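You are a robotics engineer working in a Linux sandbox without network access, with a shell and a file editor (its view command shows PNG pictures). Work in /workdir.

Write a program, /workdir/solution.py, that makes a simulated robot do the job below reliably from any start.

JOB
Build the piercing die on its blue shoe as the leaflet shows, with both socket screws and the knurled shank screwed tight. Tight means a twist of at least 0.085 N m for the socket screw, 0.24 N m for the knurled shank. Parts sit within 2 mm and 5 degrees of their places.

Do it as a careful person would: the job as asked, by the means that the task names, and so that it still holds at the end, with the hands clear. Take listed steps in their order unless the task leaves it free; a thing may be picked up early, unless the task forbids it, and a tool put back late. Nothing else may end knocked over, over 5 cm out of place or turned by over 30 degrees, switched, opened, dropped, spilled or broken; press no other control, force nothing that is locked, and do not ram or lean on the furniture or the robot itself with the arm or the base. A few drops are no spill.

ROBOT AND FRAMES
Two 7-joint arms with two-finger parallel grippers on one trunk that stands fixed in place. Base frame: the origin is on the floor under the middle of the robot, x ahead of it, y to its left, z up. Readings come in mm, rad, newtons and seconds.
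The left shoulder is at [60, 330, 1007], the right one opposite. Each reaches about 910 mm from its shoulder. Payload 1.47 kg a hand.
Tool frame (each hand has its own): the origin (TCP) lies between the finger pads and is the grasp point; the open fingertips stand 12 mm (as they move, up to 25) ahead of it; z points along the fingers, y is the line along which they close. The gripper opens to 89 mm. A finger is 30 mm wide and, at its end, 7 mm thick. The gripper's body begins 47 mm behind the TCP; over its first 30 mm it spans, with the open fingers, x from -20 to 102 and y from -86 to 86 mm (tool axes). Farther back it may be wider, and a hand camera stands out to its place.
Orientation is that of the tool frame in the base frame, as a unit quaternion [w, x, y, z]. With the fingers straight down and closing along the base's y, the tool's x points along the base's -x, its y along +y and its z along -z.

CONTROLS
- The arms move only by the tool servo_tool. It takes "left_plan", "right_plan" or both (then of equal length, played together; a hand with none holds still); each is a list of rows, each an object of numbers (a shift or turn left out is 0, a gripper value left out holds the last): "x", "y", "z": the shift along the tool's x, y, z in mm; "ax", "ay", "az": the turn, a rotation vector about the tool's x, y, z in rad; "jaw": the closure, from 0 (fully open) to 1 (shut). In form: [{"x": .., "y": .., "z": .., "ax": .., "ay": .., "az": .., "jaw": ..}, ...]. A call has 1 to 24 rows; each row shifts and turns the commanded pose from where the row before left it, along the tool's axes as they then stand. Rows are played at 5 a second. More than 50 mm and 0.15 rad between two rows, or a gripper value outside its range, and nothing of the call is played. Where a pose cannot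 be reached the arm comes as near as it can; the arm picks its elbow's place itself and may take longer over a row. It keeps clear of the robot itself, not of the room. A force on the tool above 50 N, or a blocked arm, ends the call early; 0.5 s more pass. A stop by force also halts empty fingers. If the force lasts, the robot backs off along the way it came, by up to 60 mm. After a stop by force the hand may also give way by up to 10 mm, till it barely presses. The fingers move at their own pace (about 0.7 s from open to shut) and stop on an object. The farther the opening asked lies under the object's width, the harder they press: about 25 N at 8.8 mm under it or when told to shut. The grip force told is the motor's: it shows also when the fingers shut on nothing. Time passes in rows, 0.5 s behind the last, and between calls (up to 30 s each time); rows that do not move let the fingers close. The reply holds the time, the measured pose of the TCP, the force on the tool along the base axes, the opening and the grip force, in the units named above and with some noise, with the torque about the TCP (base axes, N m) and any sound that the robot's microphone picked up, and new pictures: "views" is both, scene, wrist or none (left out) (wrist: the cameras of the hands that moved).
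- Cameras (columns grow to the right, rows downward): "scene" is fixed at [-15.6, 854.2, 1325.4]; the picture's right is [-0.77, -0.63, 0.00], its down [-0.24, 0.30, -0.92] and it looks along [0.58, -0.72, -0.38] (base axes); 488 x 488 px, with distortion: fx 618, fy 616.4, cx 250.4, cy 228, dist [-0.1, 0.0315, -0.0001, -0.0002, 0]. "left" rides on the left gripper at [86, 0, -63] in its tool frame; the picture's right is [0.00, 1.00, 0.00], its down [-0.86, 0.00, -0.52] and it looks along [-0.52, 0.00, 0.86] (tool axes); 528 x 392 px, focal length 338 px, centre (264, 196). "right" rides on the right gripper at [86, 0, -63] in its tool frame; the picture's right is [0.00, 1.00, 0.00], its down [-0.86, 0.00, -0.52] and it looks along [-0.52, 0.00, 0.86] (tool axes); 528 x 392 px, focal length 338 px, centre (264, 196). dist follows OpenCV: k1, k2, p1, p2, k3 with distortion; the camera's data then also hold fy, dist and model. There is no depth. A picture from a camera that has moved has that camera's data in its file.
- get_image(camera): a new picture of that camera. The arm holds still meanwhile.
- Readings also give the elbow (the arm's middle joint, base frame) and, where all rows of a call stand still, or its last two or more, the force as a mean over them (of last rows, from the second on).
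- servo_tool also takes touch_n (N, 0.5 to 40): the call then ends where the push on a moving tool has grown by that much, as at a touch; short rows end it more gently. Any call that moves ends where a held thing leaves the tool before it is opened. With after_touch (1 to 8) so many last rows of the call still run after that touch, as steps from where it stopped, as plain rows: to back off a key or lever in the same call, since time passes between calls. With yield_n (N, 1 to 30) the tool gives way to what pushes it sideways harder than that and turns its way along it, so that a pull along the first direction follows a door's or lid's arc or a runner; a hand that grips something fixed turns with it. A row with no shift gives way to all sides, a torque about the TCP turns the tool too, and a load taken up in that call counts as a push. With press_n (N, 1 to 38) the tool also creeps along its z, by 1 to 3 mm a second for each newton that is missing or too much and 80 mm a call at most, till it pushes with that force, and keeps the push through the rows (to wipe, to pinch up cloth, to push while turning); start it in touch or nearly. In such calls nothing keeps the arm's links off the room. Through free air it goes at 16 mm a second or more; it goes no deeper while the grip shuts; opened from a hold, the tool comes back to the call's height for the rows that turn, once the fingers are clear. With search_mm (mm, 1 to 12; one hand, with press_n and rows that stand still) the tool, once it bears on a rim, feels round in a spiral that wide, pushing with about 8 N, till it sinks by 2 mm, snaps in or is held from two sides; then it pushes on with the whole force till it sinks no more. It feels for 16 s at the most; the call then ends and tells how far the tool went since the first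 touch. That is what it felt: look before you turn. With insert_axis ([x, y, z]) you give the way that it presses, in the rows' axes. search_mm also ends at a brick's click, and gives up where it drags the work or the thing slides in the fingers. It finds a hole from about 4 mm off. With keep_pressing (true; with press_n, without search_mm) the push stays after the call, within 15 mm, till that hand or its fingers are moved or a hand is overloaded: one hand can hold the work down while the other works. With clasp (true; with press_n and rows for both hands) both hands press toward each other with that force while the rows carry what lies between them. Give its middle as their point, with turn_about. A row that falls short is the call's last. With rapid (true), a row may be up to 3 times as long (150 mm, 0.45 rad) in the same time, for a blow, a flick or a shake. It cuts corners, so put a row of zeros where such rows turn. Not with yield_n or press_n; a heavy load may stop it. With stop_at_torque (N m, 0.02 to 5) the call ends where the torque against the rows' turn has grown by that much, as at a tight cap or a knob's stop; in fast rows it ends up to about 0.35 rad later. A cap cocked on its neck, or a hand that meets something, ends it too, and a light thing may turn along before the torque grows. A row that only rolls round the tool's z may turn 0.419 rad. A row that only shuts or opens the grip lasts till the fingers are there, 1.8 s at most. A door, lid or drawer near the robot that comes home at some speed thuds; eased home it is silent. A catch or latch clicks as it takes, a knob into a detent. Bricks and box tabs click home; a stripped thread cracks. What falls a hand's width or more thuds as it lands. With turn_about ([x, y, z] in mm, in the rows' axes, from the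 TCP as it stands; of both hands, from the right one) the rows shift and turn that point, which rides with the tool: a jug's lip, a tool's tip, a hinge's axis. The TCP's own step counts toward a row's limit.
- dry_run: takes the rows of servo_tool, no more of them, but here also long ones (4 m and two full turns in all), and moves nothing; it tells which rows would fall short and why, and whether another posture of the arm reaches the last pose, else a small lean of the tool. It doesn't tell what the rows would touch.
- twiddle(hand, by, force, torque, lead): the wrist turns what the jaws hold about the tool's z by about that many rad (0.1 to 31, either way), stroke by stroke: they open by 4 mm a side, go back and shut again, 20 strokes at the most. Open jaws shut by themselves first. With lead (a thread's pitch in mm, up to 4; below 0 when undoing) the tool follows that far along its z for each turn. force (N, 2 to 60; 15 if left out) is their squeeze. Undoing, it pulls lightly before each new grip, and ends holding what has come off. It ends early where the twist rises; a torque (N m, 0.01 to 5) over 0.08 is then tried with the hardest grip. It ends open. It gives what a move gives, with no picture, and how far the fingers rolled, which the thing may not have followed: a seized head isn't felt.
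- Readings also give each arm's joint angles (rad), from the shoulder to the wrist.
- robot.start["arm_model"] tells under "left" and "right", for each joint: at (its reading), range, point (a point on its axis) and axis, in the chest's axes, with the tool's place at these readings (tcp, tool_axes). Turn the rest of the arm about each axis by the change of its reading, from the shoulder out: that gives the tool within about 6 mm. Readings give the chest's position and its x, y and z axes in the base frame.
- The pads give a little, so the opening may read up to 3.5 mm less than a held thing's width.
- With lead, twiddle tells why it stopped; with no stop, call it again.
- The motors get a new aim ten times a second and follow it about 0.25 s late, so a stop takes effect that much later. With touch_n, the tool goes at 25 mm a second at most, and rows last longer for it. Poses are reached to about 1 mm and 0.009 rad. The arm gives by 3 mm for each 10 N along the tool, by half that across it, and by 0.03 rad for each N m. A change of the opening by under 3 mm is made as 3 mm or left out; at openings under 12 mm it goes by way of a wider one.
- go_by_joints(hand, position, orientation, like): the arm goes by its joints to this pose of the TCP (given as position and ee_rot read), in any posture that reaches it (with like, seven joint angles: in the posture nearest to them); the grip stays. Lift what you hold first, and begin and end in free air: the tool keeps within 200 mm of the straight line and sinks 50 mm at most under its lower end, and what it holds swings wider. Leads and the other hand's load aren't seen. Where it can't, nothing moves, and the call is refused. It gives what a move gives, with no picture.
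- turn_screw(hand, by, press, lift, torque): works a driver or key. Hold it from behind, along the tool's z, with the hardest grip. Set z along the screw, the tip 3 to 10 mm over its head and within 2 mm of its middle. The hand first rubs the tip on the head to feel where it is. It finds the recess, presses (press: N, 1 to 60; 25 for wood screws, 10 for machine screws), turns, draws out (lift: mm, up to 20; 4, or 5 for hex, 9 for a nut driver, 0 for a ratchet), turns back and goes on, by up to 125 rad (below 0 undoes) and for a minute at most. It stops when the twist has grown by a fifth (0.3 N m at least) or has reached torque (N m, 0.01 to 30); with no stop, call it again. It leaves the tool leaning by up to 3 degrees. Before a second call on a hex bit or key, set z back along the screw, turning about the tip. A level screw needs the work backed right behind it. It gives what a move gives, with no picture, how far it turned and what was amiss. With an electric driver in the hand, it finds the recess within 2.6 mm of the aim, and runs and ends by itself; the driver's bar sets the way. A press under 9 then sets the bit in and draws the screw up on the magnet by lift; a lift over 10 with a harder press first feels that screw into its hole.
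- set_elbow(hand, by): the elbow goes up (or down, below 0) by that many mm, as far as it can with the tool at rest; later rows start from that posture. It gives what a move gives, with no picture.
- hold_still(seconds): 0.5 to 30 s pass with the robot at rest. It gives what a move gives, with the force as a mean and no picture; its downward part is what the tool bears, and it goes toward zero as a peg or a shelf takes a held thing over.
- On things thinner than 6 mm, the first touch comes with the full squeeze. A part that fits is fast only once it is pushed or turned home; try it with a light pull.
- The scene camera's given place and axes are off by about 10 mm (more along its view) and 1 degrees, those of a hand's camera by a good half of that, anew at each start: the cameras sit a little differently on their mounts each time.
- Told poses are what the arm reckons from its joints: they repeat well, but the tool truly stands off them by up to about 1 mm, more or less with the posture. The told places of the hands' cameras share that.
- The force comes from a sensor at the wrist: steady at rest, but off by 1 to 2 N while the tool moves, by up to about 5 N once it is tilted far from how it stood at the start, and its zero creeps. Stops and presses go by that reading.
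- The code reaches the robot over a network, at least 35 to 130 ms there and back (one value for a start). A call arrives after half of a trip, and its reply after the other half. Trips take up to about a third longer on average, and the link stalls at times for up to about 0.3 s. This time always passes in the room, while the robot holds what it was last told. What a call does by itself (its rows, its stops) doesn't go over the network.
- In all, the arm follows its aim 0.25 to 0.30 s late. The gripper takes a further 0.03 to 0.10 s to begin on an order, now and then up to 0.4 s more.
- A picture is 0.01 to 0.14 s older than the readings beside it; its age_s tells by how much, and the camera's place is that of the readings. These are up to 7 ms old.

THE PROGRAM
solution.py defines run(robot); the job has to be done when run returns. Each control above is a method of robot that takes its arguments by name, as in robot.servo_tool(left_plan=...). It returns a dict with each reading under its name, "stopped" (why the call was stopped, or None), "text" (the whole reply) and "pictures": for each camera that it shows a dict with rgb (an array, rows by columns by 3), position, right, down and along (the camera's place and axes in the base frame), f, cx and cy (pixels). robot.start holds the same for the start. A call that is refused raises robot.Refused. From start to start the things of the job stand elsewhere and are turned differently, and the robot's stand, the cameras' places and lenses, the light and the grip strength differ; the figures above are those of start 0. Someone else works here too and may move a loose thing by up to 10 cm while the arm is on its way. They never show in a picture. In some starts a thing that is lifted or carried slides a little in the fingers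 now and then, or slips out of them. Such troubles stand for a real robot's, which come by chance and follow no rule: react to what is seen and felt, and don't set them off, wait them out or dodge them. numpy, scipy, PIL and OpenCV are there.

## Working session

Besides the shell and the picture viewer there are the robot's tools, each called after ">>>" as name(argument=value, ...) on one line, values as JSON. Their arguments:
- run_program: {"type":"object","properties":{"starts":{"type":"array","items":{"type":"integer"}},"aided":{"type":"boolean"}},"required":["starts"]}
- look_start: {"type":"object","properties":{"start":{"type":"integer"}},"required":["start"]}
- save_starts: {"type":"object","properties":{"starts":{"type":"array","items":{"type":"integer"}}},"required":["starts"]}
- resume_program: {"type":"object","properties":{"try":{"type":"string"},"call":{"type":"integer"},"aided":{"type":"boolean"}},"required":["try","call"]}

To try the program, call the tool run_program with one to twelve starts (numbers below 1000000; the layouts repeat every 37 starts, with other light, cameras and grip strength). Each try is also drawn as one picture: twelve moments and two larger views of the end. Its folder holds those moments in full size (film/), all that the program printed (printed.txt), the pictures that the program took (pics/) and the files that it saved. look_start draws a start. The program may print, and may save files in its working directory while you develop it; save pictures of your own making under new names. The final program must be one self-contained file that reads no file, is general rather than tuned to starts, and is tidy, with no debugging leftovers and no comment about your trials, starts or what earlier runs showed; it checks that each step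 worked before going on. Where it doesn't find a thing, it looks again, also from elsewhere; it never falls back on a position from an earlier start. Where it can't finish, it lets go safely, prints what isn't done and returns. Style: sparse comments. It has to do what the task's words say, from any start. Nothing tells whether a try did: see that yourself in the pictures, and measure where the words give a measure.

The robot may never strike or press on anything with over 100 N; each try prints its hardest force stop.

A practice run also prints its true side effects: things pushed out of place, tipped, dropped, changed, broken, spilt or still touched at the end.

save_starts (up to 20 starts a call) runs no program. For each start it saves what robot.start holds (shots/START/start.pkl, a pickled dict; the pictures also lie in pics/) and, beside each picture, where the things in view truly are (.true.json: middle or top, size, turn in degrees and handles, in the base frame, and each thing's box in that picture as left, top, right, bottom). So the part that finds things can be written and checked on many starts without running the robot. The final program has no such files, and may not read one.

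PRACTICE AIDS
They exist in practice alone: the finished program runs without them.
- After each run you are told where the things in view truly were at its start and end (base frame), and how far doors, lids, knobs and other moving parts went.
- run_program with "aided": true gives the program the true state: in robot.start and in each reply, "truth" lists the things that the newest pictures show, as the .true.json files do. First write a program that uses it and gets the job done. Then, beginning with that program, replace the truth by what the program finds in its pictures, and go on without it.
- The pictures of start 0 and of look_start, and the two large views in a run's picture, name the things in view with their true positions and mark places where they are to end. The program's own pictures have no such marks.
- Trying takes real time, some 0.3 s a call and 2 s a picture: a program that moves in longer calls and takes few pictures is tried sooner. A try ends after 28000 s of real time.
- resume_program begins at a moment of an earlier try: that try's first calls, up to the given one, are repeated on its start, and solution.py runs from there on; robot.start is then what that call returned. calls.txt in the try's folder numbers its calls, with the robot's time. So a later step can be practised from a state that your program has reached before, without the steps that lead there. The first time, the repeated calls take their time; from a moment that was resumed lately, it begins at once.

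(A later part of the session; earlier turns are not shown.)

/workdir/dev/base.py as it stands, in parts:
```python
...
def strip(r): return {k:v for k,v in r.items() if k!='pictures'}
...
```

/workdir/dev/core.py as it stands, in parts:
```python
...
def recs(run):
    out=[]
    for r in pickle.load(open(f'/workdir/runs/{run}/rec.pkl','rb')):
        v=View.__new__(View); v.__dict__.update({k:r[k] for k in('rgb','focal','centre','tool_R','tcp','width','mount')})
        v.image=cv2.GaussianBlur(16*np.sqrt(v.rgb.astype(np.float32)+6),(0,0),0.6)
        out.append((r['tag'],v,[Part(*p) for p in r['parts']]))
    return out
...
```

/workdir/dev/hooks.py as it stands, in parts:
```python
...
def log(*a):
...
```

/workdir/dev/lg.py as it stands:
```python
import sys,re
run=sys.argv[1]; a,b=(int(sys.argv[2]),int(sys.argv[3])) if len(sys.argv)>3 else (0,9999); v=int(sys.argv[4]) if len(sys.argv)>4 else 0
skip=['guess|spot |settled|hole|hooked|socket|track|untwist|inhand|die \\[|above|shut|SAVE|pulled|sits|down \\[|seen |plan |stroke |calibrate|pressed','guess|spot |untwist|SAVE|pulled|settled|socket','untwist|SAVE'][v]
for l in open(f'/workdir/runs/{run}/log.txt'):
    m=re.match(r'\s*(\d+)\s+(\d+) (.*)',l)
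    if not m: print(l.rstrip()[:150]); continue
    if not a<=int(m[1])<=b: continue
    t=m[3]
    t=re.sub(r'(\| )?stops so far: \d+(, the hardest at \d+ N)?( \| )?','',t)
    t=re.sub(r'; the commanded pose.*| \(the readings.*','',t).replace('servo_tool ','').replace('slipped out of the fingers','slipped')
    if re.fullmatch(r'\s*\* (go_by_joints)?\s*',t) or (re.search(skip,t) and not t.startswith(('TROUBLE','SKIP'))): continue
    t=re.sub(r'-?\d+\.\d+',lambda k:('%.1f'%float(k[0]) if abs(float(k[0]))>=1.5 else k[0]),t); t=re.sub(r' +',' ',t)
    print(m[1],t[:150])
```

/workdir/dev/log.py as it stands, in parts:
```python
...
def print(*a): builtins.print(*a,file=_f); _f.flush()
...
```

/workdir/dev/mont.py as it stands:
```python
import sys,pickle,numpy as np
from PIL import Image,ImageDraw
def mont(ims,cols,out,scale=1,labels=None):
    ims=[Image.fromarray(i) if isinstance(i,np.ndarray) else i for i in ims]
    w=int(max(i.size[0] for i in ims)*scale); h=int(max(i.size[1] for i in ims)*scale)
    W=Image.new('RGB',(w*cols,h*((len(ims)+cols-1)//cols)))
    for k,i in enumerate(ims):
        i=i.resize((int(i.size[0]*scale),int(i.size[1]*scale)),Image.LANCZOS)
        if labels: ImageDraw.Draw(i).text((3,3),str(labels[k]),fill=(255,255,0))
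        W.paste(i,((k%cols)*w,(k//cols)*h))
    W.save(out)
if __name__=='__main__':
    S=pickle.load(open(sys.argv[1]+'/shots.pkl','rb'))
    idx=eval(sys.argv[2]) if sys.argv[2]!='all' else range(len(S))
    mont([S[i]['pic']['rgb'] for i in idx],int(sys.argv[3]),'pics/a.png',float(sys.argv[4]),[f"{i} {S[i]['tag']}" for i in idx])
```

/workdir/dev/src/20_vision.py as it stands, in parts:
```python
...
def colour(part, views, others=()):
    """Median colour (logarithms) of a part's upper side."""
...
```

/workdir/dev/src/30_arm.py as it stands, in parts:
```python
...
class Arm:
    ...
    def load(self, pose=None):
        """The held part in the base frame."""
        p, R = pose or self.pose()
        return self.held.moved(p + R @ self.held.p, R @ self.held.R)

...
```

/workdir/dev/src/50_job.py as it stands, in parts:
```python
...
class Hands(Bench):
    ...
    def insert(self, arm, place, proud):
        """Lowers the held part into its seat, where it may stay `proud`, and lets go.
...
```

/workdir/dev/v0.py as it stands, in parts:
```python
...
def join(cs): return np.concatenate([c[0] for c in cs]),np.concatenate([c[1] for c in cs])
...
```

```bash
cd /workdir/dev; python3 lg.py 019_start52 298 362 1 | cut -c1-120 | grep -v "\* "; cat show.py
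```

```text
298 found rest [839.8 131.5 746.4] [0. 0. 1.] -173.4 T[] 
298 rest [ 0.76 17.8 0. ] 5 
298 plan punch right 12 9 0.0 11.0 9.7 
300 seen punch [ 0.45 -0.27 0. ] 0.0 score 0.73 #74
303 shut 14.0 26.8 [-0.1 0.8 0.3] [ 0.76 -0.63 0.91] 
305 inhand [-0.19 -0. 0.11] 0.29 0.53 #75
305 die [-0.38 1.32 0.77] -0.24 score 0.84 #76
309 above [ 0.25 0.16 41.9] entry 38.0 early 9.4 merit 11.2 
310 down [ 2.0 0.2 32.1] [-0.3 0.1 -0.2] 
311 search [ 5.6 2.8 24.8 ] [1.5 2.2 5.5] 
313 inhand [-0.82 0. 4.7] 1.22 0.34 #77
313 die [-0.69 -0.08 1.47] 0.17 score 0.7 #78
315 above [ 0.12 0.4 40.4] entry 38.0 early 9.4 merit 11.2 
316 down [ 3.9 0.93 29.8 ] [0.4 0.8 0.3] 
317 search [22.4 4.2 9.3 ] [0.3 0.8 0.8] 
320 pressed [0.58 0.49 8.2 ] [-0.6 0.9 0.6] 
321 wiggled [ 3.1 -0.71 7.9 ] [-2.3 1.4 8.4] 
325 straightened T[] 
327 pressed [ 0.38 -0.91 7.3] [-0.6 0.5 0.6] 
328 wiggled [-3.6 0.69 -0.29] [-0.6 0.4 0.3] 
330 sits [-0.11 0.01 0.14] 0.35 T[] #79
330 plan punch right 12 9 0.0 11.0 9.7 
331 seen punch [ 0.15 -0.2 0. ] 0.0 score 0.67 #80
334 shut 14.0 26.8 [-0.4 0.7 -0.1] [ 0.15 -0.46 0.21] 
336 inhand [-0.08 0. -0.36] 0.1 0.6 #81
336 die [ 0.89 -0.05 0.04] -0.23 score 0.43 #82
337 above [ 0.21 0.13 40.5] entry 38.0 early 9.6 merit 11.2 
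338 down [ 1.11 0.38 32.1] [ 1.1 0.9 -0.5] 
339 search [ 6.6 2.0 23.3] [-1.3 0.6 0.9] 
341 inhand [1.9 0. 5.1] -2.8 0.25 #83
341 die [0.05 0.22 0.25] -0.23 score 0.77 #84
342 above [ 0.21 -0.23 41.0] entry 38.0 early 9.6 merit 11.2 
343 down [ 1.34 0.53 30.4] [-0.3 0.7 0.2] 
344 search [-0.49 0.53 9.1 ] [-1. 0.6 0.8] 
347 pressed [2.5 0.63 5.9] [0.2 0.9 0.2] 
348 wiggled [5.7 4.0 3.4] [-1.9 -0.3 9.9] 
352 straightened T[] 
354 pressed [1.14 2.4 4.8] [-0.5 0.7 0.6] 
355 wiggled [1.34 2.9 4.3] [1.3 0.1 8.3] 
359 straightened T[] 
361 pressed [ 1.6 -0.46 -1.09] [1.4 0. 4.5] 
from core import *
R=recs(sys.argv[1]); idx=eval(sys.argv[2]) if sys.argv[2]!='all' else range(len(R))
cols=int(sys.argv[3]); hw=int(sys.argv[4]); hh=int(sys.argv[5]); sc=int(sys.argv[6])
mont([draw(R[i][1],R[i][2],sc,((R[i][2][0].middle if R[i][2] else R[i][1].tcp),hw,hh),others=R[i][2]) for i in idx],cols,'/workdir/pics/a.png',1,[f'{i} {R[i][0]}' for i in idx])
```

```bash
cd /workdir/dev; for r in 49 50 51 52; do echo == $r; python3 - <<E
import re
L=[l for l in open('/workdir/runs/019_start$r/log.txt')]
out=[];cur=''
for l in L:
    t=re.sub(r' +',' ',l.strip()).split(' ',2)
    if len(t)<3: continue
    t=t[2]
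    if t.startswith('plan'): cur=' '.join(t.split()[1:-3])
    elif t.startswith('inhand'): ih=re.findall(r'-?\d+\.?\d*',t); 
    elif t.startswith('die ['): die=re.findall(r'-?\d+\.?\d*',t)
    elif t.startswith('above'): ab=re.findall(r'-?\d+\.?\d*',t)
    elif t.startswith('down'):
        d=re.findall(r'-?\d+\.?\d*',t)
        if 'screw' in cur or 'punch r' in cur or 'punch l' in cur or 'bush' in cur or 'dowel' in cur or 'shank' in cur: print(cur,'| ih',ih[0],ih[2],ih[3],'s',ih[4],'| die',*die[:4],'s',die[4],'| ab',*ab[:2],'e',ab[4],'| dn',*d[:3])
E
done
```

```text
== 49
dowel left 25 -9 | ih 0.06 0.53 -0.16 s 0.65 | die -0.41 -1.14 -0.04 -0.17 s 0.99 | ab -0.85 -0. e 0.0 | dn 0.65 -0. 0.24
dowel left 32 6 | ih 0.31 0.97 -0.6 s 0.53 | die 0.19 0.25 -0.25 0.01 s 0.95 | ab 0.35 0.28 e 0.0 | dn 0.47 0.08 1.03
bush left 14 -30 | ih 0. -0.11 -0.0 s 0.9 | die 0.17 -0.63 -0.14 -0.15 s 0.89 | ab 0.86 0.23 e 9.0 | dn 0.68 -0.82 14.09
bush right 14 30 | ih 0. -0.49 0.0 s 0.91 | die -0.45 1.22 -0.09 0.19 s 0.85 | ab -0.21 0.31 e 9.3 | dn -0.11 0.31 9.41
screw right 12 0 | ih 0.09 0.71 -0.14 s 0.62 | die 0.56 0.3 -0.23 0.07 s 0.87 | ab -0.28 -0.32 e 5.7 | dn -0.58 -0.02 5.91
screw right 28 15 | ih 0.72 -0.07 -1.09 s 0.6 | die -0.74 0.75 -0.37 0.03 s 0.9 | ab -0.28 0.28 e 5.0 | dn 1.74 1.23 31.28
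screw right 28 15 | ih 1.92 2.78 -2.86 s 0.42 | die 0.31 -0.79 -0.11 -0.03 s 0.85 | ab 0.38 0.14 e 7.6 | dn 4.31 1.75 24.72
== 50
dowel left 25 -15 | ih 0.18 0.08 -0.35 s 0.63 | die 0.37 -0. 0.65 -0.15 s 1.0 | ab -0. 0.06 e 0.0 | dn 0.4 0.04 0.37
dowel left 32 0 | ih 1.21 -0.14 -1.87 s 0.57 | die 0.53 -0.18 0.66 0.04 s 0.96 | ab -0.23 -0.2 e 0.0 | dn 0.88 0.08 -0.2
bush left 14 -30 | ih 0. -0.03 -0.0 s 0.86 | die 0.52 0.16 0.81 -0.15 s 0.92 | ab 0.45 -0.78 e 9.5 | dn 0.47 -0.42 13.97
bush right 8 0 | ih 0. -0.61 -0.0 s 0.86 | die -0.83 -0.31 -0.67 0.44 s 0.75 | ab -0.15 0.27 e 9.0 | dn -0.35 0.17 8.29
screw right 12 -7 | ih -0.27 0.23 0.33 s 0.53 | die -0.49 -0.13 0.55 0.04 s 0.76 | ab 0.34 -0.01 e 5.8 | dn 0.84 0.39 5.12
screw right 28 23 | ih -0.2 -0.8 0.36 s 0.71 | die -0.06 -0.01 -0.75 -0.08 s 0.85 | ab -0.22 -0.25 e 3.8 | dn 0.28 0.06 3.31
punch right 12 8 | ih -0.54 0.25 0.79 s 0.58 | die -0.05 -0.25 -0.17 0.23 s 0.79 | ab 0.36 -0.24 e 10.7 | dn 0.45 -0.03 11.05
punch right 12 8 | ih -0.14 -0.27 0.18 s 0.5 | die 0.75 0.48 -0.38 -0.13 s 0.58 | ab 0.12 0.06 e 9.8 | dn 0.62 -0.34 10.33
shank right 25 30 | ih 0.58 -0.01 -0.61 s 0.65 | die -0.87 1.2 -0.17 0.38 s 0.56 | ab 0.07 0.03 e 0.0 | dn 1.32 -0.18 6.36
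== 51
dowel left 25 -15 | ih 0.2 -0.69 -0.33 s 0.49 | die -0.16 -0.16 -0.05 -0.01 s 0.95 | ab 0.07 0.34 e 0.0 | dn 0.27 -0.26 12.71
dowel left 32 -15 | ih -0.04 -0.07 -0.24 s 0.66 | die -0.48 0.11 0.14 0.11 s 0.93 | ab -0.03 -0.4 e 0.0 | dn 0.5 -0.52 -0.06
bush left 14 -75 | ih 0. 0.44 0.0 s 0.83 | die -0.14 0.11 -0.04 0.08 s 0.81 | ab 0.02 -0.04 e 9.5 | dn 0.38 -0.27 9.74
bush right 14 30 | ih 0. -0.22 -0.0 s 0.89 | die 0.37 0.49 0.15 -0.06 s 0.78 | ab -0.4 0.45 e 8.5 | dn -0.2 0.25 8.68
screw right 12 5 | ih -0.16 0.61 0.15 s 0.61 | die 0.09 0.26 0.39 0.01 s 0.92 | ab -0.24 0.25 e 5.2 | dn 0.27 -0.86 6.
screw right 28 50 | ih -0.3 0.3 0.41 s 0.61 | die 0.13 -0.09 0.25 0.03 s 0.83 | ab 0.1 -0.31 e 5.7 | dn 0.41 -0.59 5.76
punch right 12 5 | ih -1.11 -0.57 1.52 s 0.75 | die 0.27 -3.94 -0.2 -0.1 s 0.78 | ab -0.14 0.47 e 10.0 | dn 0.96 -0.23 31.31
punch right 12 5 | ih -0.68 0.25 0.94 s 0.65 | die 0.75 0.38 -0.02 -0.1 s 0.71 | ab 0.04 -0.46 e 10.3 | dn 0.34 -0.46 10.43
shank right 25 30 | ih 0.71 0.61 -0.69 s 0.66 | die -0.15 -0.33 -0.28 -0.05 s 0.75 | ab 0.37 -0.08 e 0.0 | dn 1.68 0.17 6.99
== 52
dowel left 25 -9 | ih 0.69 -0.18 -1.11 s 0.66 | die 0.09 0.05 -0.14 0.08 s 0.96 | ab 0.46 -0.74 e 0.0 | dn 0.74 -0.24 -0.15
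dowel left 32 -24 | ih 0.57 0.57 -0.9 s 0.67 | die 0.58 1.05 -0.2 0.09 s 0.9 | ab -0.13 0.35 e 0.0 | dn 0.11 -1.4 14.03
bush left 14 0 | ih 0. -0.03 0.0 s 0.84 | die 0.42 -0.24 -0.13 0.08 s 0.81 | ab 0.05 0.38 e 8.8 | dn 0.25 -0.12 8.97
bush right 8 0 | ih 0. -0.03 -0.0 s 0.86 | die -0.27 -0.51 0.09 -0.19 s 0.8 | ab -0.31 0.12 e 10.2 | dn -0.41 0.32 9.87
screw right 12 -6 | ih 0.02 0.84 -0.06 s 0.59 | die 0.5 0.24 0.66 0.11 s 0.82 | ab 0.35 0.1 e 5.9 | dn 0.25 -0. 6.04
screw right 28 24 | ih 0.02 0.41 0.12 s 0.67 | die 0.02 1.09 0.31 0.1 s 0.71 | ab -0. -0.01 e 5.7 | dn 0.4 -0.6 5.81
punch right 12 9 | ih -0.19 0.11 0.29 s 0.53 | die -0.38 1.32 0.77 -0.24 s 0.84 | ab 0.25 0.16 e 9.4 | dn 1.97 0.2 32.11
punch right 12 9 | ih -0.82 4.65 1.22 s 0.34 | die -0.69 -0.08 1.47 0.17 s 0.7 | ab 0.12 0.4 e 9.4 | dn 3.9 0.93 29.8
punch right 12 9 | ih -0.08 -0.36 0.1 s 0.6 | die 0.89 -0.05 0.04 -0.23 s 0.43 | ab 0.21 0.13 e 9.6 | dn 1.11 0.38 32.14
punch right 12 9 | ih 1.92 5.13 -2.78 s 0.25 | die 0.05 0.22 0.25 -0.23 s 0.77 | ab 0.21 -0.23 e 9.6 | dn 1.34 0.53 30.44
```

```bash
cd /workdir/dev; python3 lg.py 019_start52 361 380 1 | cut -c1-120 | grep -v "\* "; python3 show.py 019_start52 "[76,77,79,82,83,85,87,88]" 4 70 60 3; for r in 49 50 51 52; do grep -h -B12 " sits " ../runs/019_start$r/log.txt | grep -E " plan | sits " | awk '{if($3=="plan")k=$4; else {for(i=1;i<=NF;i++) if($i=="T[]") printf "%s:%s ", k, $(i-1)}}'; echo; done
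```

```text
361 pressed [ 1.6 -0.46 -1.09] [1.4 0. 4.5] 
363 sits [ 0.11 0.07 -1.32] 0.56 T[] #85
363 plan backing plate right 26 72 0.7 7.7 10.4 
364 seen backing plate [-0.13 -0.21 0. ] -0.14 score 0.76 #86
367 shut 46.0 26.5 [ 0.2 0.8 -0.6] [-0.92 -0.5 0.66] 
369 inhand [ 0.15 -0. -0.09] -0.63 0.71 #87
369 die [-0.09 0.05 -0.13] 0.19 score 0.9 #88
371 above [ 0.41 -0.1 27.2] entry 24.0 early 0.0 merit 11.9 
372 down [ 0.23 0.42 13.8] [-0.7 0.3 -2.8] 
373 search [ 0.29 0.48 13.5] [ 0.1 -2. 2.7] 
375 inhand [0.05 0. 0.07] -0.5 0.73 #89
375 die [ 1.12 0.31 -3.0] -0.06 score 0.68 #90
377 above [ 0.44 -0.08 26.8] entry 24.0 early 0.0 merit 11.9 
378 down [ 0.85 -0.08 9.2] [-1.7 -0.5 -1.9] 
379 search [-0.43 -4.0 8.9] [0.2 4.1 1.8] 
380 TROUBLE the backing plate does not go in 
dowel:0.71 dowel:0.63 die:0.91 bush:0.85 bush:0.73 stripper:0.98 screw:0.76 screw:0.26 
dowel:0.86 dowel:0.77 die:0.97 bush:0.87 bush:0.72 stripper:0.94 screw:0.83 screw:0.83 pillar:0.75 pillar:0.67 spring:0.45 spring:0.55 punch:0.78 punch:0.83 punch:0.57 shank:0.48 
dowel:0.75 dowel:0.76 die:0.84 bush:0.82 bush:0.73 bush:0.97 screw:0.49 screw:0.76 pillar:0.66 pillar:0.75 spring:0.8 spring:0.46 spring:0.56 spring:0.78 punch:0.78 backing:0.87 shank:0.44 
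dowel:0.69 dowel:0.56 die:0.92 bush:0.8 bush:0.7 stripper:0.92 screw:0.8 screw:0.76 pillar:0.64 pillar:0.72 spring:0.65 spring:0.42 punch:0.79 punch:0.35 punch:0.56 
```

View /workdir/pics/a.png

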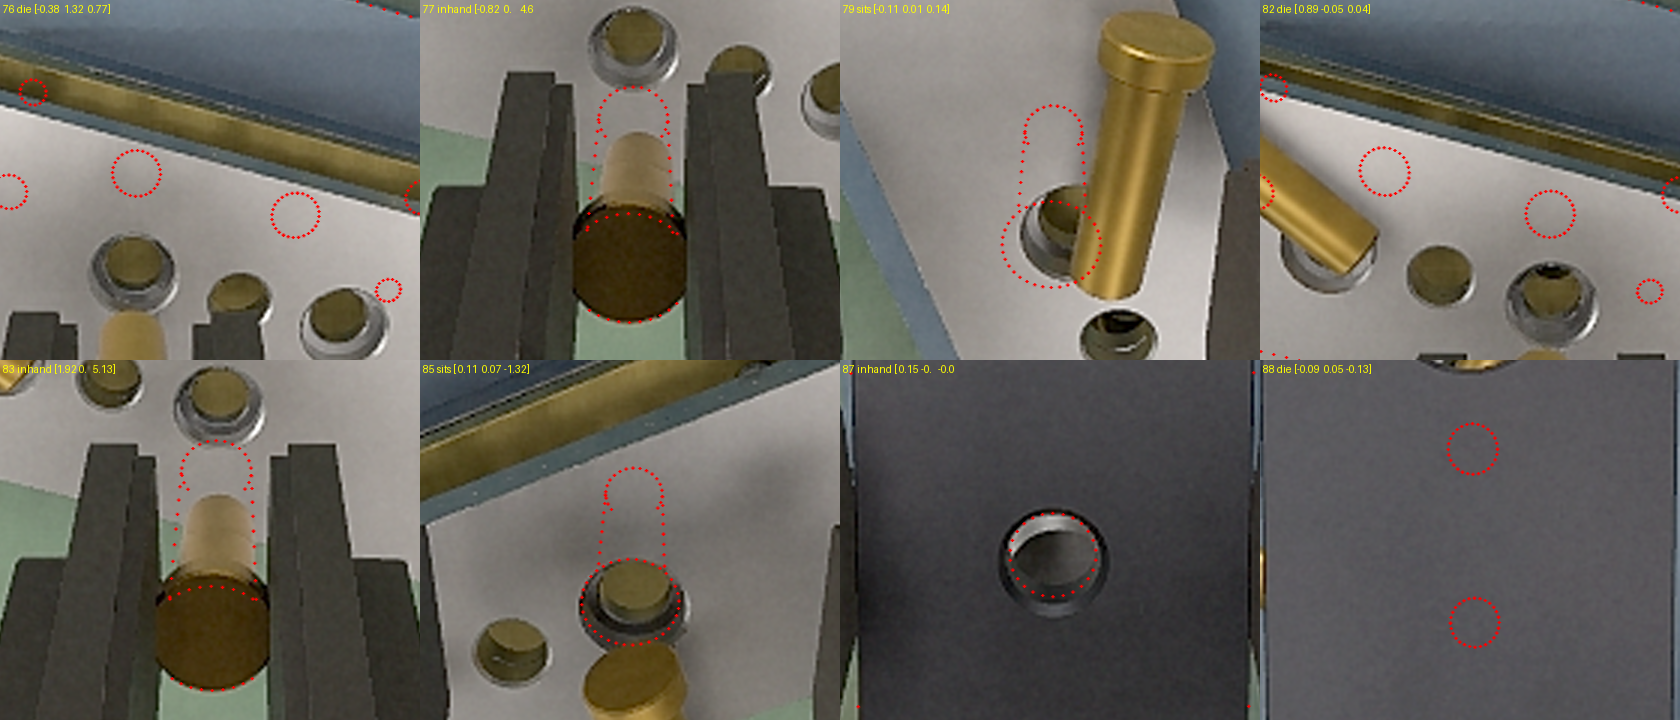

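```bash
cd /workdir/dev; for r in 50 51; do echo == $r; python3 lg.py 019_start$r 0 999 0 | grep -v "went since" | cut -c1-110; grep -E " stroke .*True" ../runs/019_start$r/log.txt | awk '{printf "%s(%s,%s) ", $4, $(NF-4), $(NF-3)}'; echo; done
cat > /tmp/w.py <<'E'
import sys; sys.path.insert(0,'/workdir/dev')
from core import *
for d in sorted(glob.glob('/workdir/runs/01[2-9]*/rec.pkl')):
    run=d.split('/')[-2]; raw=pickle.load(open(d,'rb'))
    if not any(r['parts'] and r['parts'][0][0] in('screw','punch') for r in raw): continue
    out=[]
    for r,(tag,v,parts) in zip(raw,recs(run)):
        if parts and parts[0].kind in('screw','punch') and tag[:4] in('sits','seen') and r.get('mat') is not None:
            c=colour(parts[0],[v])
            if c is None: out.append(parts[0].kind[0]+' none'); continue
            a,g,b=c-r['mat']; out.append('%s%s(%.2f %.2f %.1f)'%(parts[0].kind[0],'=' if tag[:4]=='sits' else '',a-g,b-g,g))
    print(run,*out)
E
python3 /tmp/w.py
```

```text
== 50
18 layout 13 /workdir/runs/019_start50 
18 tow backing plate 1 7.7 31 66 [ 752.1 -453.6 739.1 ] -107 
29 found backing plate [ 750.9 -449.5 743.1 ] [0. 0. 1.] -104.5 T[] 
32 found rest [ 798.3 -183.8 745.6 ] [0. 0. 1.] 178.7 T[] 
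32 rest [ -0.19 -16.8 0. ] -2 
80 search [-1.1 -0.53 9.9] [0.1 0.5 1.2] 
137 strokes left 60.0 14 
172 strokes right 90.0 10 
203  * stopped in row 7 (right hand): the held thing left the tool
209 strokes left 60.0 14 
218 strokes right 90.0 10 
289 tow punch plate 1 10 28 -1 [800.4 298.1 739.1 ] 116 
299 found punch plate [784.3 291.5 744.1 ] [0. 0. 1.] -75.3 T[] 
316 found rest [865.2 75.6 745.6 ] [0. 0. 1.] -1.9 T[] 
316 rest [ 3.1 13.2 0. ] 6 
329 wiggled [ 3.0 -1.11 4.4] [-1.6 2. 8. ] 
333 straightened T[] 
336 wiggled [ 2.2 -1.01 4.2] [-2.8 0.8 8.1] 
340 straightened T[] 
343 wiggled [-1.28 0.19 4.2] [-2.3 1.8 8.2] 
347 straightened T[] 
350 wiggled [1.35 1.1 4.2] [-1.7 -1.1 8.1] 
350 TROUBLE the punch does not go home 
356 found punch [708.5 -30.8 802.1 ] [0. 0. 1.] -89.9 T[] 
383 search [2.2 0.21 3.4] [-3.3 -2.1 3.2] 
392 search [-2.6 1.6 -0.42] [3.1 1.9 3.2] 
407 strokes right 82.5 12 
434 end real 4814.7 cpu 65.1 
8.8(19,4.0) 8.8(21,4.1) 8.4(26,4.1) 8.4(38,4.0) 9.6(2,4.1) 8.8(41,4.1) 8.8(43,4.2) 8.8(44,4.3) 9.6(2,4.6) 9.6(2,4.6) 8.4(19,4.1) 8.4(24,4.1) 8.8(43,4.6) 9.6(2,4.7) 8.8(45,4.7) 9.6(2,4.8) 9.6(1,4.8) 24.8(133,3.7) 24.8(2,4.0) 24.8(3,4.0) 
== 51
18 layout 14 /workdir/runs/019_start51 
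18 tow backing plate 1 7.7 37 54 [ 756.7 -493.3 739.6 ] -116 
29 found backing plate [ 754.1 -490.7 743.6 ] [0. 0. 1.] -113.8 T[] 
32 found rest [ 846.8 -162.5 746.1 ] [0. 0. 1.] -6.1 T[] 
32 rest [1.18 0.56 0. ] 0 
42 search [ 0.07 -0.47 -0.97] [-0.1 -0.4 0.8] 
110 search [0.93 1.28 3.5] [-8.4 -5. 7. ] 
142 strokes left 60.0 14 
177 strokes right 90.0 10 
209 strokes left 60.0 14 
218 strokes right 90.0 10 
279 tow punch plate 1 10 22 -1 [797.3 258. 739.6 ] 116 
291 found punch plate [774.1 257.2 744.6 ] [0. 0. 1.] -75.4 T[] 
291 tow punch plate 1 9.9 4 1 [775.4 284.2 739.6 ] 99 
299 found punch plate [779.4 284.2 744.6] [0. 0. 1.] -78.3 T[] 
312 search [-0.77 -6.1 13.2] [-0.1 0.8 -3.4] 
321 search [ 0.93 -3.5 16.2] [-0.6 -0.7 -3.8] 
322 TROUBLE the punch plate does not go in 
331 found punch plate [560.3 419.7 744.6 ] [0. 0. 1.] -89.9 T[] 
345 search [ 0.15 -4.3 5.6] [ 0.3 -0.2 -3.8] 
351 search [ 0.25 -5.0 0.48] [ 0. 0.7 -4.5] 
357 found rest [869.2 69.6 746.1 ] [0. 0. 1.] -171.2 T[] 
357 rest [-2.2 0.08 0. ] -2 
370 search [-0.01 2.2 9.8] [-0.7 -2.4 6.6] 
374 wiggled [-2.8 -0.97 4.6] [-1.2 -0.5 7.4] 
378 straightened T[] 
381 wiggled [-1.25 -0.88 -0.6 ] [-0.3 -0.6 1.1] 
422 strokes right 75.0 7 
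451 end real 4923.7 cpu 77.8 
8.8(17,4.0) 8.8(21,4.0) 8.4(23,4.0) 9.6(86,1.0) 8.4(106,3.7) 9.6(4,4.0) 9.2(2,4.0) 8.4(23,4.0) 8.4(28,4.0) 8.8(0,4.0) 8.8(1,4.0) 24.8(99,3.7) 24.4(4,4.0) 24.4(6,4.0) 
012_start0 s(0.29 0.05 -1.4) s=(0.19 0.15 -1.1) s(0.25 0.16 -1.1) s=(0.32 -0.25 -1.1)
012_start1 s(0.21 0.15 -1.2) s=(0.16 0.15 -1.1) s(0.21 0.24 -1.1) s=(0.25 -0.08 -1.0) p(0.44 -0.78 -0.4) p=(0.45 -0.75 -0.3) p(0.45 -0.80 -0.4) p=(0.44 -0.78 -0.4)
012_start5 s(0.30 0.14 -1.3) s=(0.20 0.10 -1.1) s(0.25 0.16 -0.9) s=(0.22 0.19 -0.9)
015_start3 s(0.22 0.17 -1.6)
019_start49 s(0.21 0.07 -1.5) s=(0.21 0.15 -1.4) s(0.21 0.16 -1.1) s=(0.31 -0.51 -0.3)
019_start50 s(0.26 0.12 -1.3) s=(0.21 0.20 -1.1) s(0.26 0.15 -1.1) s=(0.26 0.18 -0.9) p(0.48 -0.83 -0.3) p(0.49 -0.86 -0.4) p=(0.48 -0.81 -0.2)
019_start51 s(0.24 0.10 -1.4) s=(0.26 -0.30 -1.6) s(0.23 0.19 -0.8) s=(0.29 -0.34 -1.1) p(0.46 -0.87 -0.5) p=(0.44 -0.69 0.3) p(0.47 -0.90 -0.5) p=(0.46 -0.80 -0.3)
019_start52 s(0.24 0.20 -1.3) s=(0.25 0.18 -1.4) s(0.22 0.20 -1.0) s=(0.30 -0.18 -1.3) p(0.47 -0.90 -0.6) p=(0.44 -0.00 -0.1) p(0.49 -1.04 -0.8) p=(0.22 -0.17 -1.0)
```

```bash
cd /workdir/dev; ls; wc -l src/*; cat build.sh; cat src/10_geom.py
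```

```text
base.py
build.sh
cal.pkl
core.py
hooks.py
kin.py
lay.py
lg.py
log.py
mock.py
modes.py
mont.py
mounts.pkl
plain.py
show.py
src
src_v1
src_v2
src_v3
src_v4
t1.py
t10.py
t11.py
t12.py
t13.py
t14.py
t15.py
t2.py
t3.py
t4.py
t5.py
t6.py
t7.py
t8.py
t9.py
v0.py
  271 src/10_geom.py
  364 src/20_vision.py
  271 src/30_arm.py
  301 src/40_bench.py
  445 src/50_job.py
  196 src/60_tow.py
  113 src/70_job.py
 1961 total
#!/bin/bash
cd /workdir/dev; cat src/*.py $@ hooks.py > ../solution.py; python3 -m py_compile ../solution.py; rm -rf ../__pycache__
"""Builds the piercing die. Lengths are in mm, angles in rad unless a name says degrees."""
import math
from collections import namedtuple
from itertools import product

import cv2
import numpy as np
from scipy.ndimage import maximum_filter1d
from scipy.spatial.transform import Rotation

UP = np.array([0.0, 0.0, 1.0])


class Trouble(Exception):
    """A step did not work out."""


def rot(vector):
    return Rotation.from_rotvec(vector).as_matrix()


def rotvec(matrix):
    return Rotation.from_matrix(matrix).as_rotvec()


def spin(degrees):
    return rot([0, 0, math.radians(degrees)])


def pointing(heading, tilt):
    """Fingers tilted from straight down toward the heading (degrees), the camera on that side."""
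    return spin(heading) @ np.diag([1.0, -1.0, -1.0]) @ rot([0, math.radians(tilt), 0])


def aligned(axis, toward):
    """A frame with its z along the axis and its x as near to `toward` as can be."""
    y = unit(np.cross(axis, toward))
    return np.stack([np.cross(y, axis), y, axis], 1)


def bearing(vector):
    return math.degrees(math.atan2(vector[1], vector[0]))


def wrap(degrees, period=360):
    return (degrees + period / 2) % period - period / 2


def unit(vector):
    return vector / (np.linalg.norm(vector, axis=-1, keepdims=True) + 1e-12)


def distance(a, b):
    return float(np.linalg.norm(np.subtract(a, b)))


def level(vector):
    return vector * np.array([1.0, 1.0, 0.0])


def circle(x, y, z, radius, step=1.2):
    a = np.linspace(0, 2 * np.pi, max(16, int(2 * np.pi * radius / step)), endpoint=False)
    return np.stack([x + radius * np.cos(a), y + radius * np.sin(a), z + 0 * a,
                     -np.sin(a), np.cos(a), 0 * a], 1)


def segment(a, b, step=3.0):
    a, b = np.array(a, float), np.array(b, float)
    t = np.linspace(0, 1, max(3, int(np.linalg.norm(b - a) / step)))[:, None]
    return np.hstack([a + (b - a) * t, np.tile(unit(b - a), (len(t), 1))])


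def rectangle(length, width, z, cut, step=3.0, y=0.0):
    a, b = length / 2, width / 2
    cut = min(cut, b / 2)
    return np.vstack([segment([cut - a, y + s * b, z], [a - cut, y + s * b, z], step) for s in (-1, 1)]
                     + [segment([s * a, y + cut - b, z], [s * a, y + b - cut, z], step) for s in (-1, 1)])


class Shape:
    """Tubes (radius, z0, z1), slabs (length, width, z0, z1 and maybe y) and rims (x, y, z, radius).

    Edges are rows of a point and its tangent; the origin is the middle of the underside.
    """

    def __init__(self, tubes=(), slabs=(), rims=()):
        self.tubes, self.slabs, self.rims = list(tubes), [(*slab, 0)[:5] for slab in slabs], list(rims)
        self.height = max([t[2] for t in self.tubes] + [s[3] for s in self.slabs])
        self.radius = max([t[0] for t in self.tubes] + [math.hypot(*s[:2]) / 2 for s in self.slabs])
        self.body = max(self.tubes, key=lambda tube: tube[2] - tube[1], default=None)
        cloud = []
        for radius, z0, z1 in self.tubes:
            cloud += [circle(0, 0, z, radius, 6)[:, :3] for z in np.linspace(z0, z1, int((z1 - z0) / 8) + 2)]
        for length, width, z0, z1, y0 in self.slabs:
            x, y = np.meshgrid(np.linspace(-length / 2, length / 2, int(length / 7) + 2),
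                               np.linspace(-width / 2, width / 2, int(width / 7) + 2))
            cloud += [np.stack([x.ravel(), y0 + y.ravel(), np.full(x.size, z1)], 1),
                      *(rectangle(length, width, z, 0, 6, y0)[:, :3] for z in (z0, (z0 + z1) / 2))]
        self.cloud = np.vstack(cloud)

    def contains(self, points, grow):
        x, y, z = np.moveaxis(points, -1, 0)
        hit = np.zeros(x.shape, bool)
        for radius, z0, z1 in self.tubes:
            hit |= (np.hypot(x, y) < max(radius + grow, 0.75 * radius)) & (z > z0 - grow) & (z < z1 + grow)
        for length, width, z0, z1, y0 in self.slabs:
            hit |= (abs(x) < length / 2 + grow) & (abs(y - y0) < width / 2 + grow) & (z > z0 - grow) & (z < z1 + grow)
        return hit

    def top_edges(self):
        edges = [circle(*rim) for rim in self.rims if rim[2] > self.height - 2]
        edges += [rectangle(s[0], s[1], s[3], 6, 1.5, s[4]) for s in self.slabs if s[3] == self.height]
        return np.vstack(edges)

    def edges(self, eye):
        edges = [circle(*rim) for rim in self.rims]
        for radius, z0, z1 in self.tubes:
            far = math.hypot(eye[0], eye[1])
            if far > 1.3 * radius and z1 - z0 > 8:
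                for side in (-1, 1):
                    a = math.atan2(eye[1], eye[0]) + side * math.acos(radius / far)
                    x, y = radius * math.cos(a), radius * math.sin(a)
                    edges.append(segment([x, y, z0 + 2], [x, y, z1 - 2]))
        for length, width, z0, z1, y0 in self.slabs:
            low = rectangle(length, width, z0, 7, 6, y0)
            outward = np.where(abs(low[:, 3:4]) > 0.5, [0, 1, 0], [1, 0, 0]) * np.sign(low[:, :3] - [0, y0, 0])
            facing = (unit(eye - low[:, :3]) * outward).sum(1) > 0.15
            edges += [rectangle(length, width, z1 - 0.5, 7, 3, y0), low[facing]]
        return np.vstack(edges)


def mirrored(z, *holes):
    return [(s * x, s * y, z, radius) for x, y, radius in holes for s in (-1, 1)]


def round_rims(*rims):
    return [(0, 0, z, radius) for radius, z in rims]


SHAPES = {
    "shoe": Shape(slabs=[(230, 100, 0, 22)],
                  rims=mirrored(21, (85, 0, 9.12), (19, 0, 5.45), (46, 12, 4.08), (46, -12, 2.87))),
    "rack": Shape(slabs=[(135, 100, 0, 22)]),
    "rest": Shape(slabs=[(40, 136, 0, 4), (40, 12, 4, 13, -62), (40, 12, 4, 13, 62)]),
    "die block": Shape(slabs=[(116, 48, 0, 15)], rims=mirrored(14.2, (19, 0, 8.2), (46, 12, 4.2), (46, -12, 3.0))),
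    "stripper": Shape(slabs=[(116, 48, 0, 12)], rims=mirrored(11.2, (19, 0, 5.3), (46, 12, 4.2), (46, -12, 3.0))),
    "punch plate": Shape(slabs=[(210, 46, 0, 10)], rims=mirrored(9.5, (85, 0, 9.5), (19, 0, 7.5)) + [(0, 0, 9.5, 4.2)]),
    "backing plate": Shape(slabs=[(210, 46, 0, 8)], rims=mirrored(7.5, (85, 0, 9.5)) + [(0, 0, 7.5, 5.0)]),
    "dowel": Shape([(4, 0, 45)], rims=round_rims((3.3, 45), (4, 44), (4, 1))),
    "pillar": Shape([(9, 0, 100)], rims=round_rims((8, 100), (9, 98.5), (9, 1))),
    "bush": Shape([(8, 0, 15)], rims=round_rims((7.2, 15), (5.1, 15), (8, 14.2), (8, 0.8))),
    "spring": Shape([(13.2, 0, 50)], rims=round_rims((13.1, 49), (10.2, 49.5))),
    "screw": Shape([(2.5, 0, 30), (5, 30, 38)], rims=round_rims((4.8, 38), (3, 38), (2.5, 0.5))),
    "punch": Shape([(5, 0, 33), (7, 33, 38)], rims=round_rims((6.9, 38), (5, 0.5))),
    "shank": Shape([(4, 0, 15), (16.5, 15, 28), (12.5, 28, 64)],
                   rims=round_rims((11.3, 64), (12.5, 62.5), (16.2, 28), (16.2, 15), (3.8, 0))),
    "key": Shape([(2.5, 0, 96)], [(58, 16, 96, 112)]),
    "tube": Shape([(6, 0, 30)], rims=round_rims((6, 30), (3.6, 30))),
}
# How the axis of a part with a head or a collar rises when it lies on its side, in degrees.
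SLOPES = {"screw": 4.8, "punch": 3.5, "shank": -6.3}


class Part:
    """A thing of the job and where it is believed to be."""

    def __init__(self, kind, p, R=np.eye(3)):
        self.kind, self.shape = kind, SHAPES[kind]
        self.p, self.R = np.array(p, float), np.array(R)
        self.score = 0.0
        self.turns = 0.0

    def at(self, *local):
        return self.p + self.R @ np.array(local, float)

    def moved(self, p=None, R=None):
        return Part(self.kind, self.p if p is None else p, self.R if R is None else R)

    def flipped(self):
        return self.moved(self.top, self.R * [1, -1, -1])

    def settled(self, floor):
        """The part as it would stand or lie on a level floor."""
        if not self.lying:
            return self.moved([*self.middle[:2], floor], spin(self.yaw))
        axis = spin(bearing(self.axis)) @ unit(np.array([1, 0, math.tan(math.radians(SLOPES.get(self.kind, 0)))]))
        part = self.moved(self.middle - axis * self.shape.height / 2, aligned(axis, -UP))
        part.p[2] += floor - part.cloud()[:, 2].min()
        return part

    @property
    def axis(self):
        return self.R[:, 2]

    @property
    def top(self):
        return self.at(0, 0, self.shape.height)

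    @property
    def middle(self):
        return self.at(0, 0, self.shape.height / 2)

    @property
    def yaw(self):
        return bearing(self.R[:, 0])

    @property
    def lean(self):
        return math.degrees(math.acos(min(1.0, max(-1.0, self.R[2, 2]))))

    @property
    def lying(self):
        return self.lean > 30 and not self.shape.slabs

    def cloud(self):
        return self.shape.cloud @ self.R.T + self.p

    def contains(self, points, grow=0.0):
        return self.shape.contains((points - self.p) @ self.R, grow)


class Relief:
    """The height of the tallest part over each spot of the bench, with the parts widened by a margin."""

    def __init__(self, parts, floor, margin=0):
        self.floor = floor
        self.grid = np.full((340, 780), floor, np.float32)
        for cloud in sorted((part.cloud() for part in parts), key=lambda cloud: cloud[:, 2].max()):
            hull = cv2.convexHull(np.stack(self.cells(cloud)[::-1], 1).astype(np.int32))
            cv2.fillConvexPoly(self.grid, hull, float(cloud[:, 2].max()))
        if margin:
            self.grid = cv2.dilate(self.grid, cv2.getStructuringElement(cv2.MORPH_ELLIPSE, (margin | 1,) * 2))
        bare = (self.grid < floor + 1).astype(np.uint8)
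        outside, inside = (np.minimum(cv2.distanceTransform(mask, cv2.DIST_L2, 5), 500) for mask in (bare, 1 - bare))
        self.gaps = np.where(bare, 2 * outside - 1, 1 - 2 * inside)

    @staticmethod
    def cells(points):
        return (np.clip(np.round((points[..., 0] - 380) / 2).astype(int), 0, 339),
                np.clip(np.round((points[..., 1] + 780) / 2).astype(int), 0, 779))

    def height(self, points):
        return self.grid[self.cells(points)]

    def room(self, points):
        """The level distance to the nearest part; below zero within one."""
        return self.gaps[self.cells(points)]


def fingertip(width):
    """How far the fingertips stand ahead of the TCP."""
    return 25 - 13.3 * (max(width, 0) / 89) ** 2.6


def hand_boxes(width):
    """Centres and half sizes of boxes round the hand, in the tool frame; fingers come first."""
    tip, half = fingertip(width), width / 2
    boxes = []
    for x, y0, y1, z0, z1 in ((15.3, half, half + 7.5, tip - 42, tip),
                              (9, half + 7, half + 14, tip - 45, tip - 8),
                              (13, max(half - 10, 0), half + 24, tip - 58, tip - 42),
                              (10, 20, max(half + 44, 54), tip - 100, tip - 56)):
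        boxes += [(-x, x, y0, y1, z0, z1), (-x, x, -y1, -y0, z0, z1)]
    boxes += [(-20, 20, -51, 51, -77, -47), (-28, 28, -51, 51, -100, -77), (-37, 37, -47, 47, -150, -100),
              (-58, -30, -19, 19, -128, -82), (72, 114, -24, 24, -106, -58), (30, 80, -8, 8, -128, -85),
              (-44, 44, -44, 44, -290, -150)]
    boxes = np.array(boxes, float)
    return (boxes[:, 1::2] + boxes[:, ::2]) / 2, (boxes[:, 1::2] - boxes[:, ::2]) / 2


CORNERS = np.array([[x, y, z] for x in (-1, 1) for y in (-1, 1) for z in (-1, 1)], float)
```

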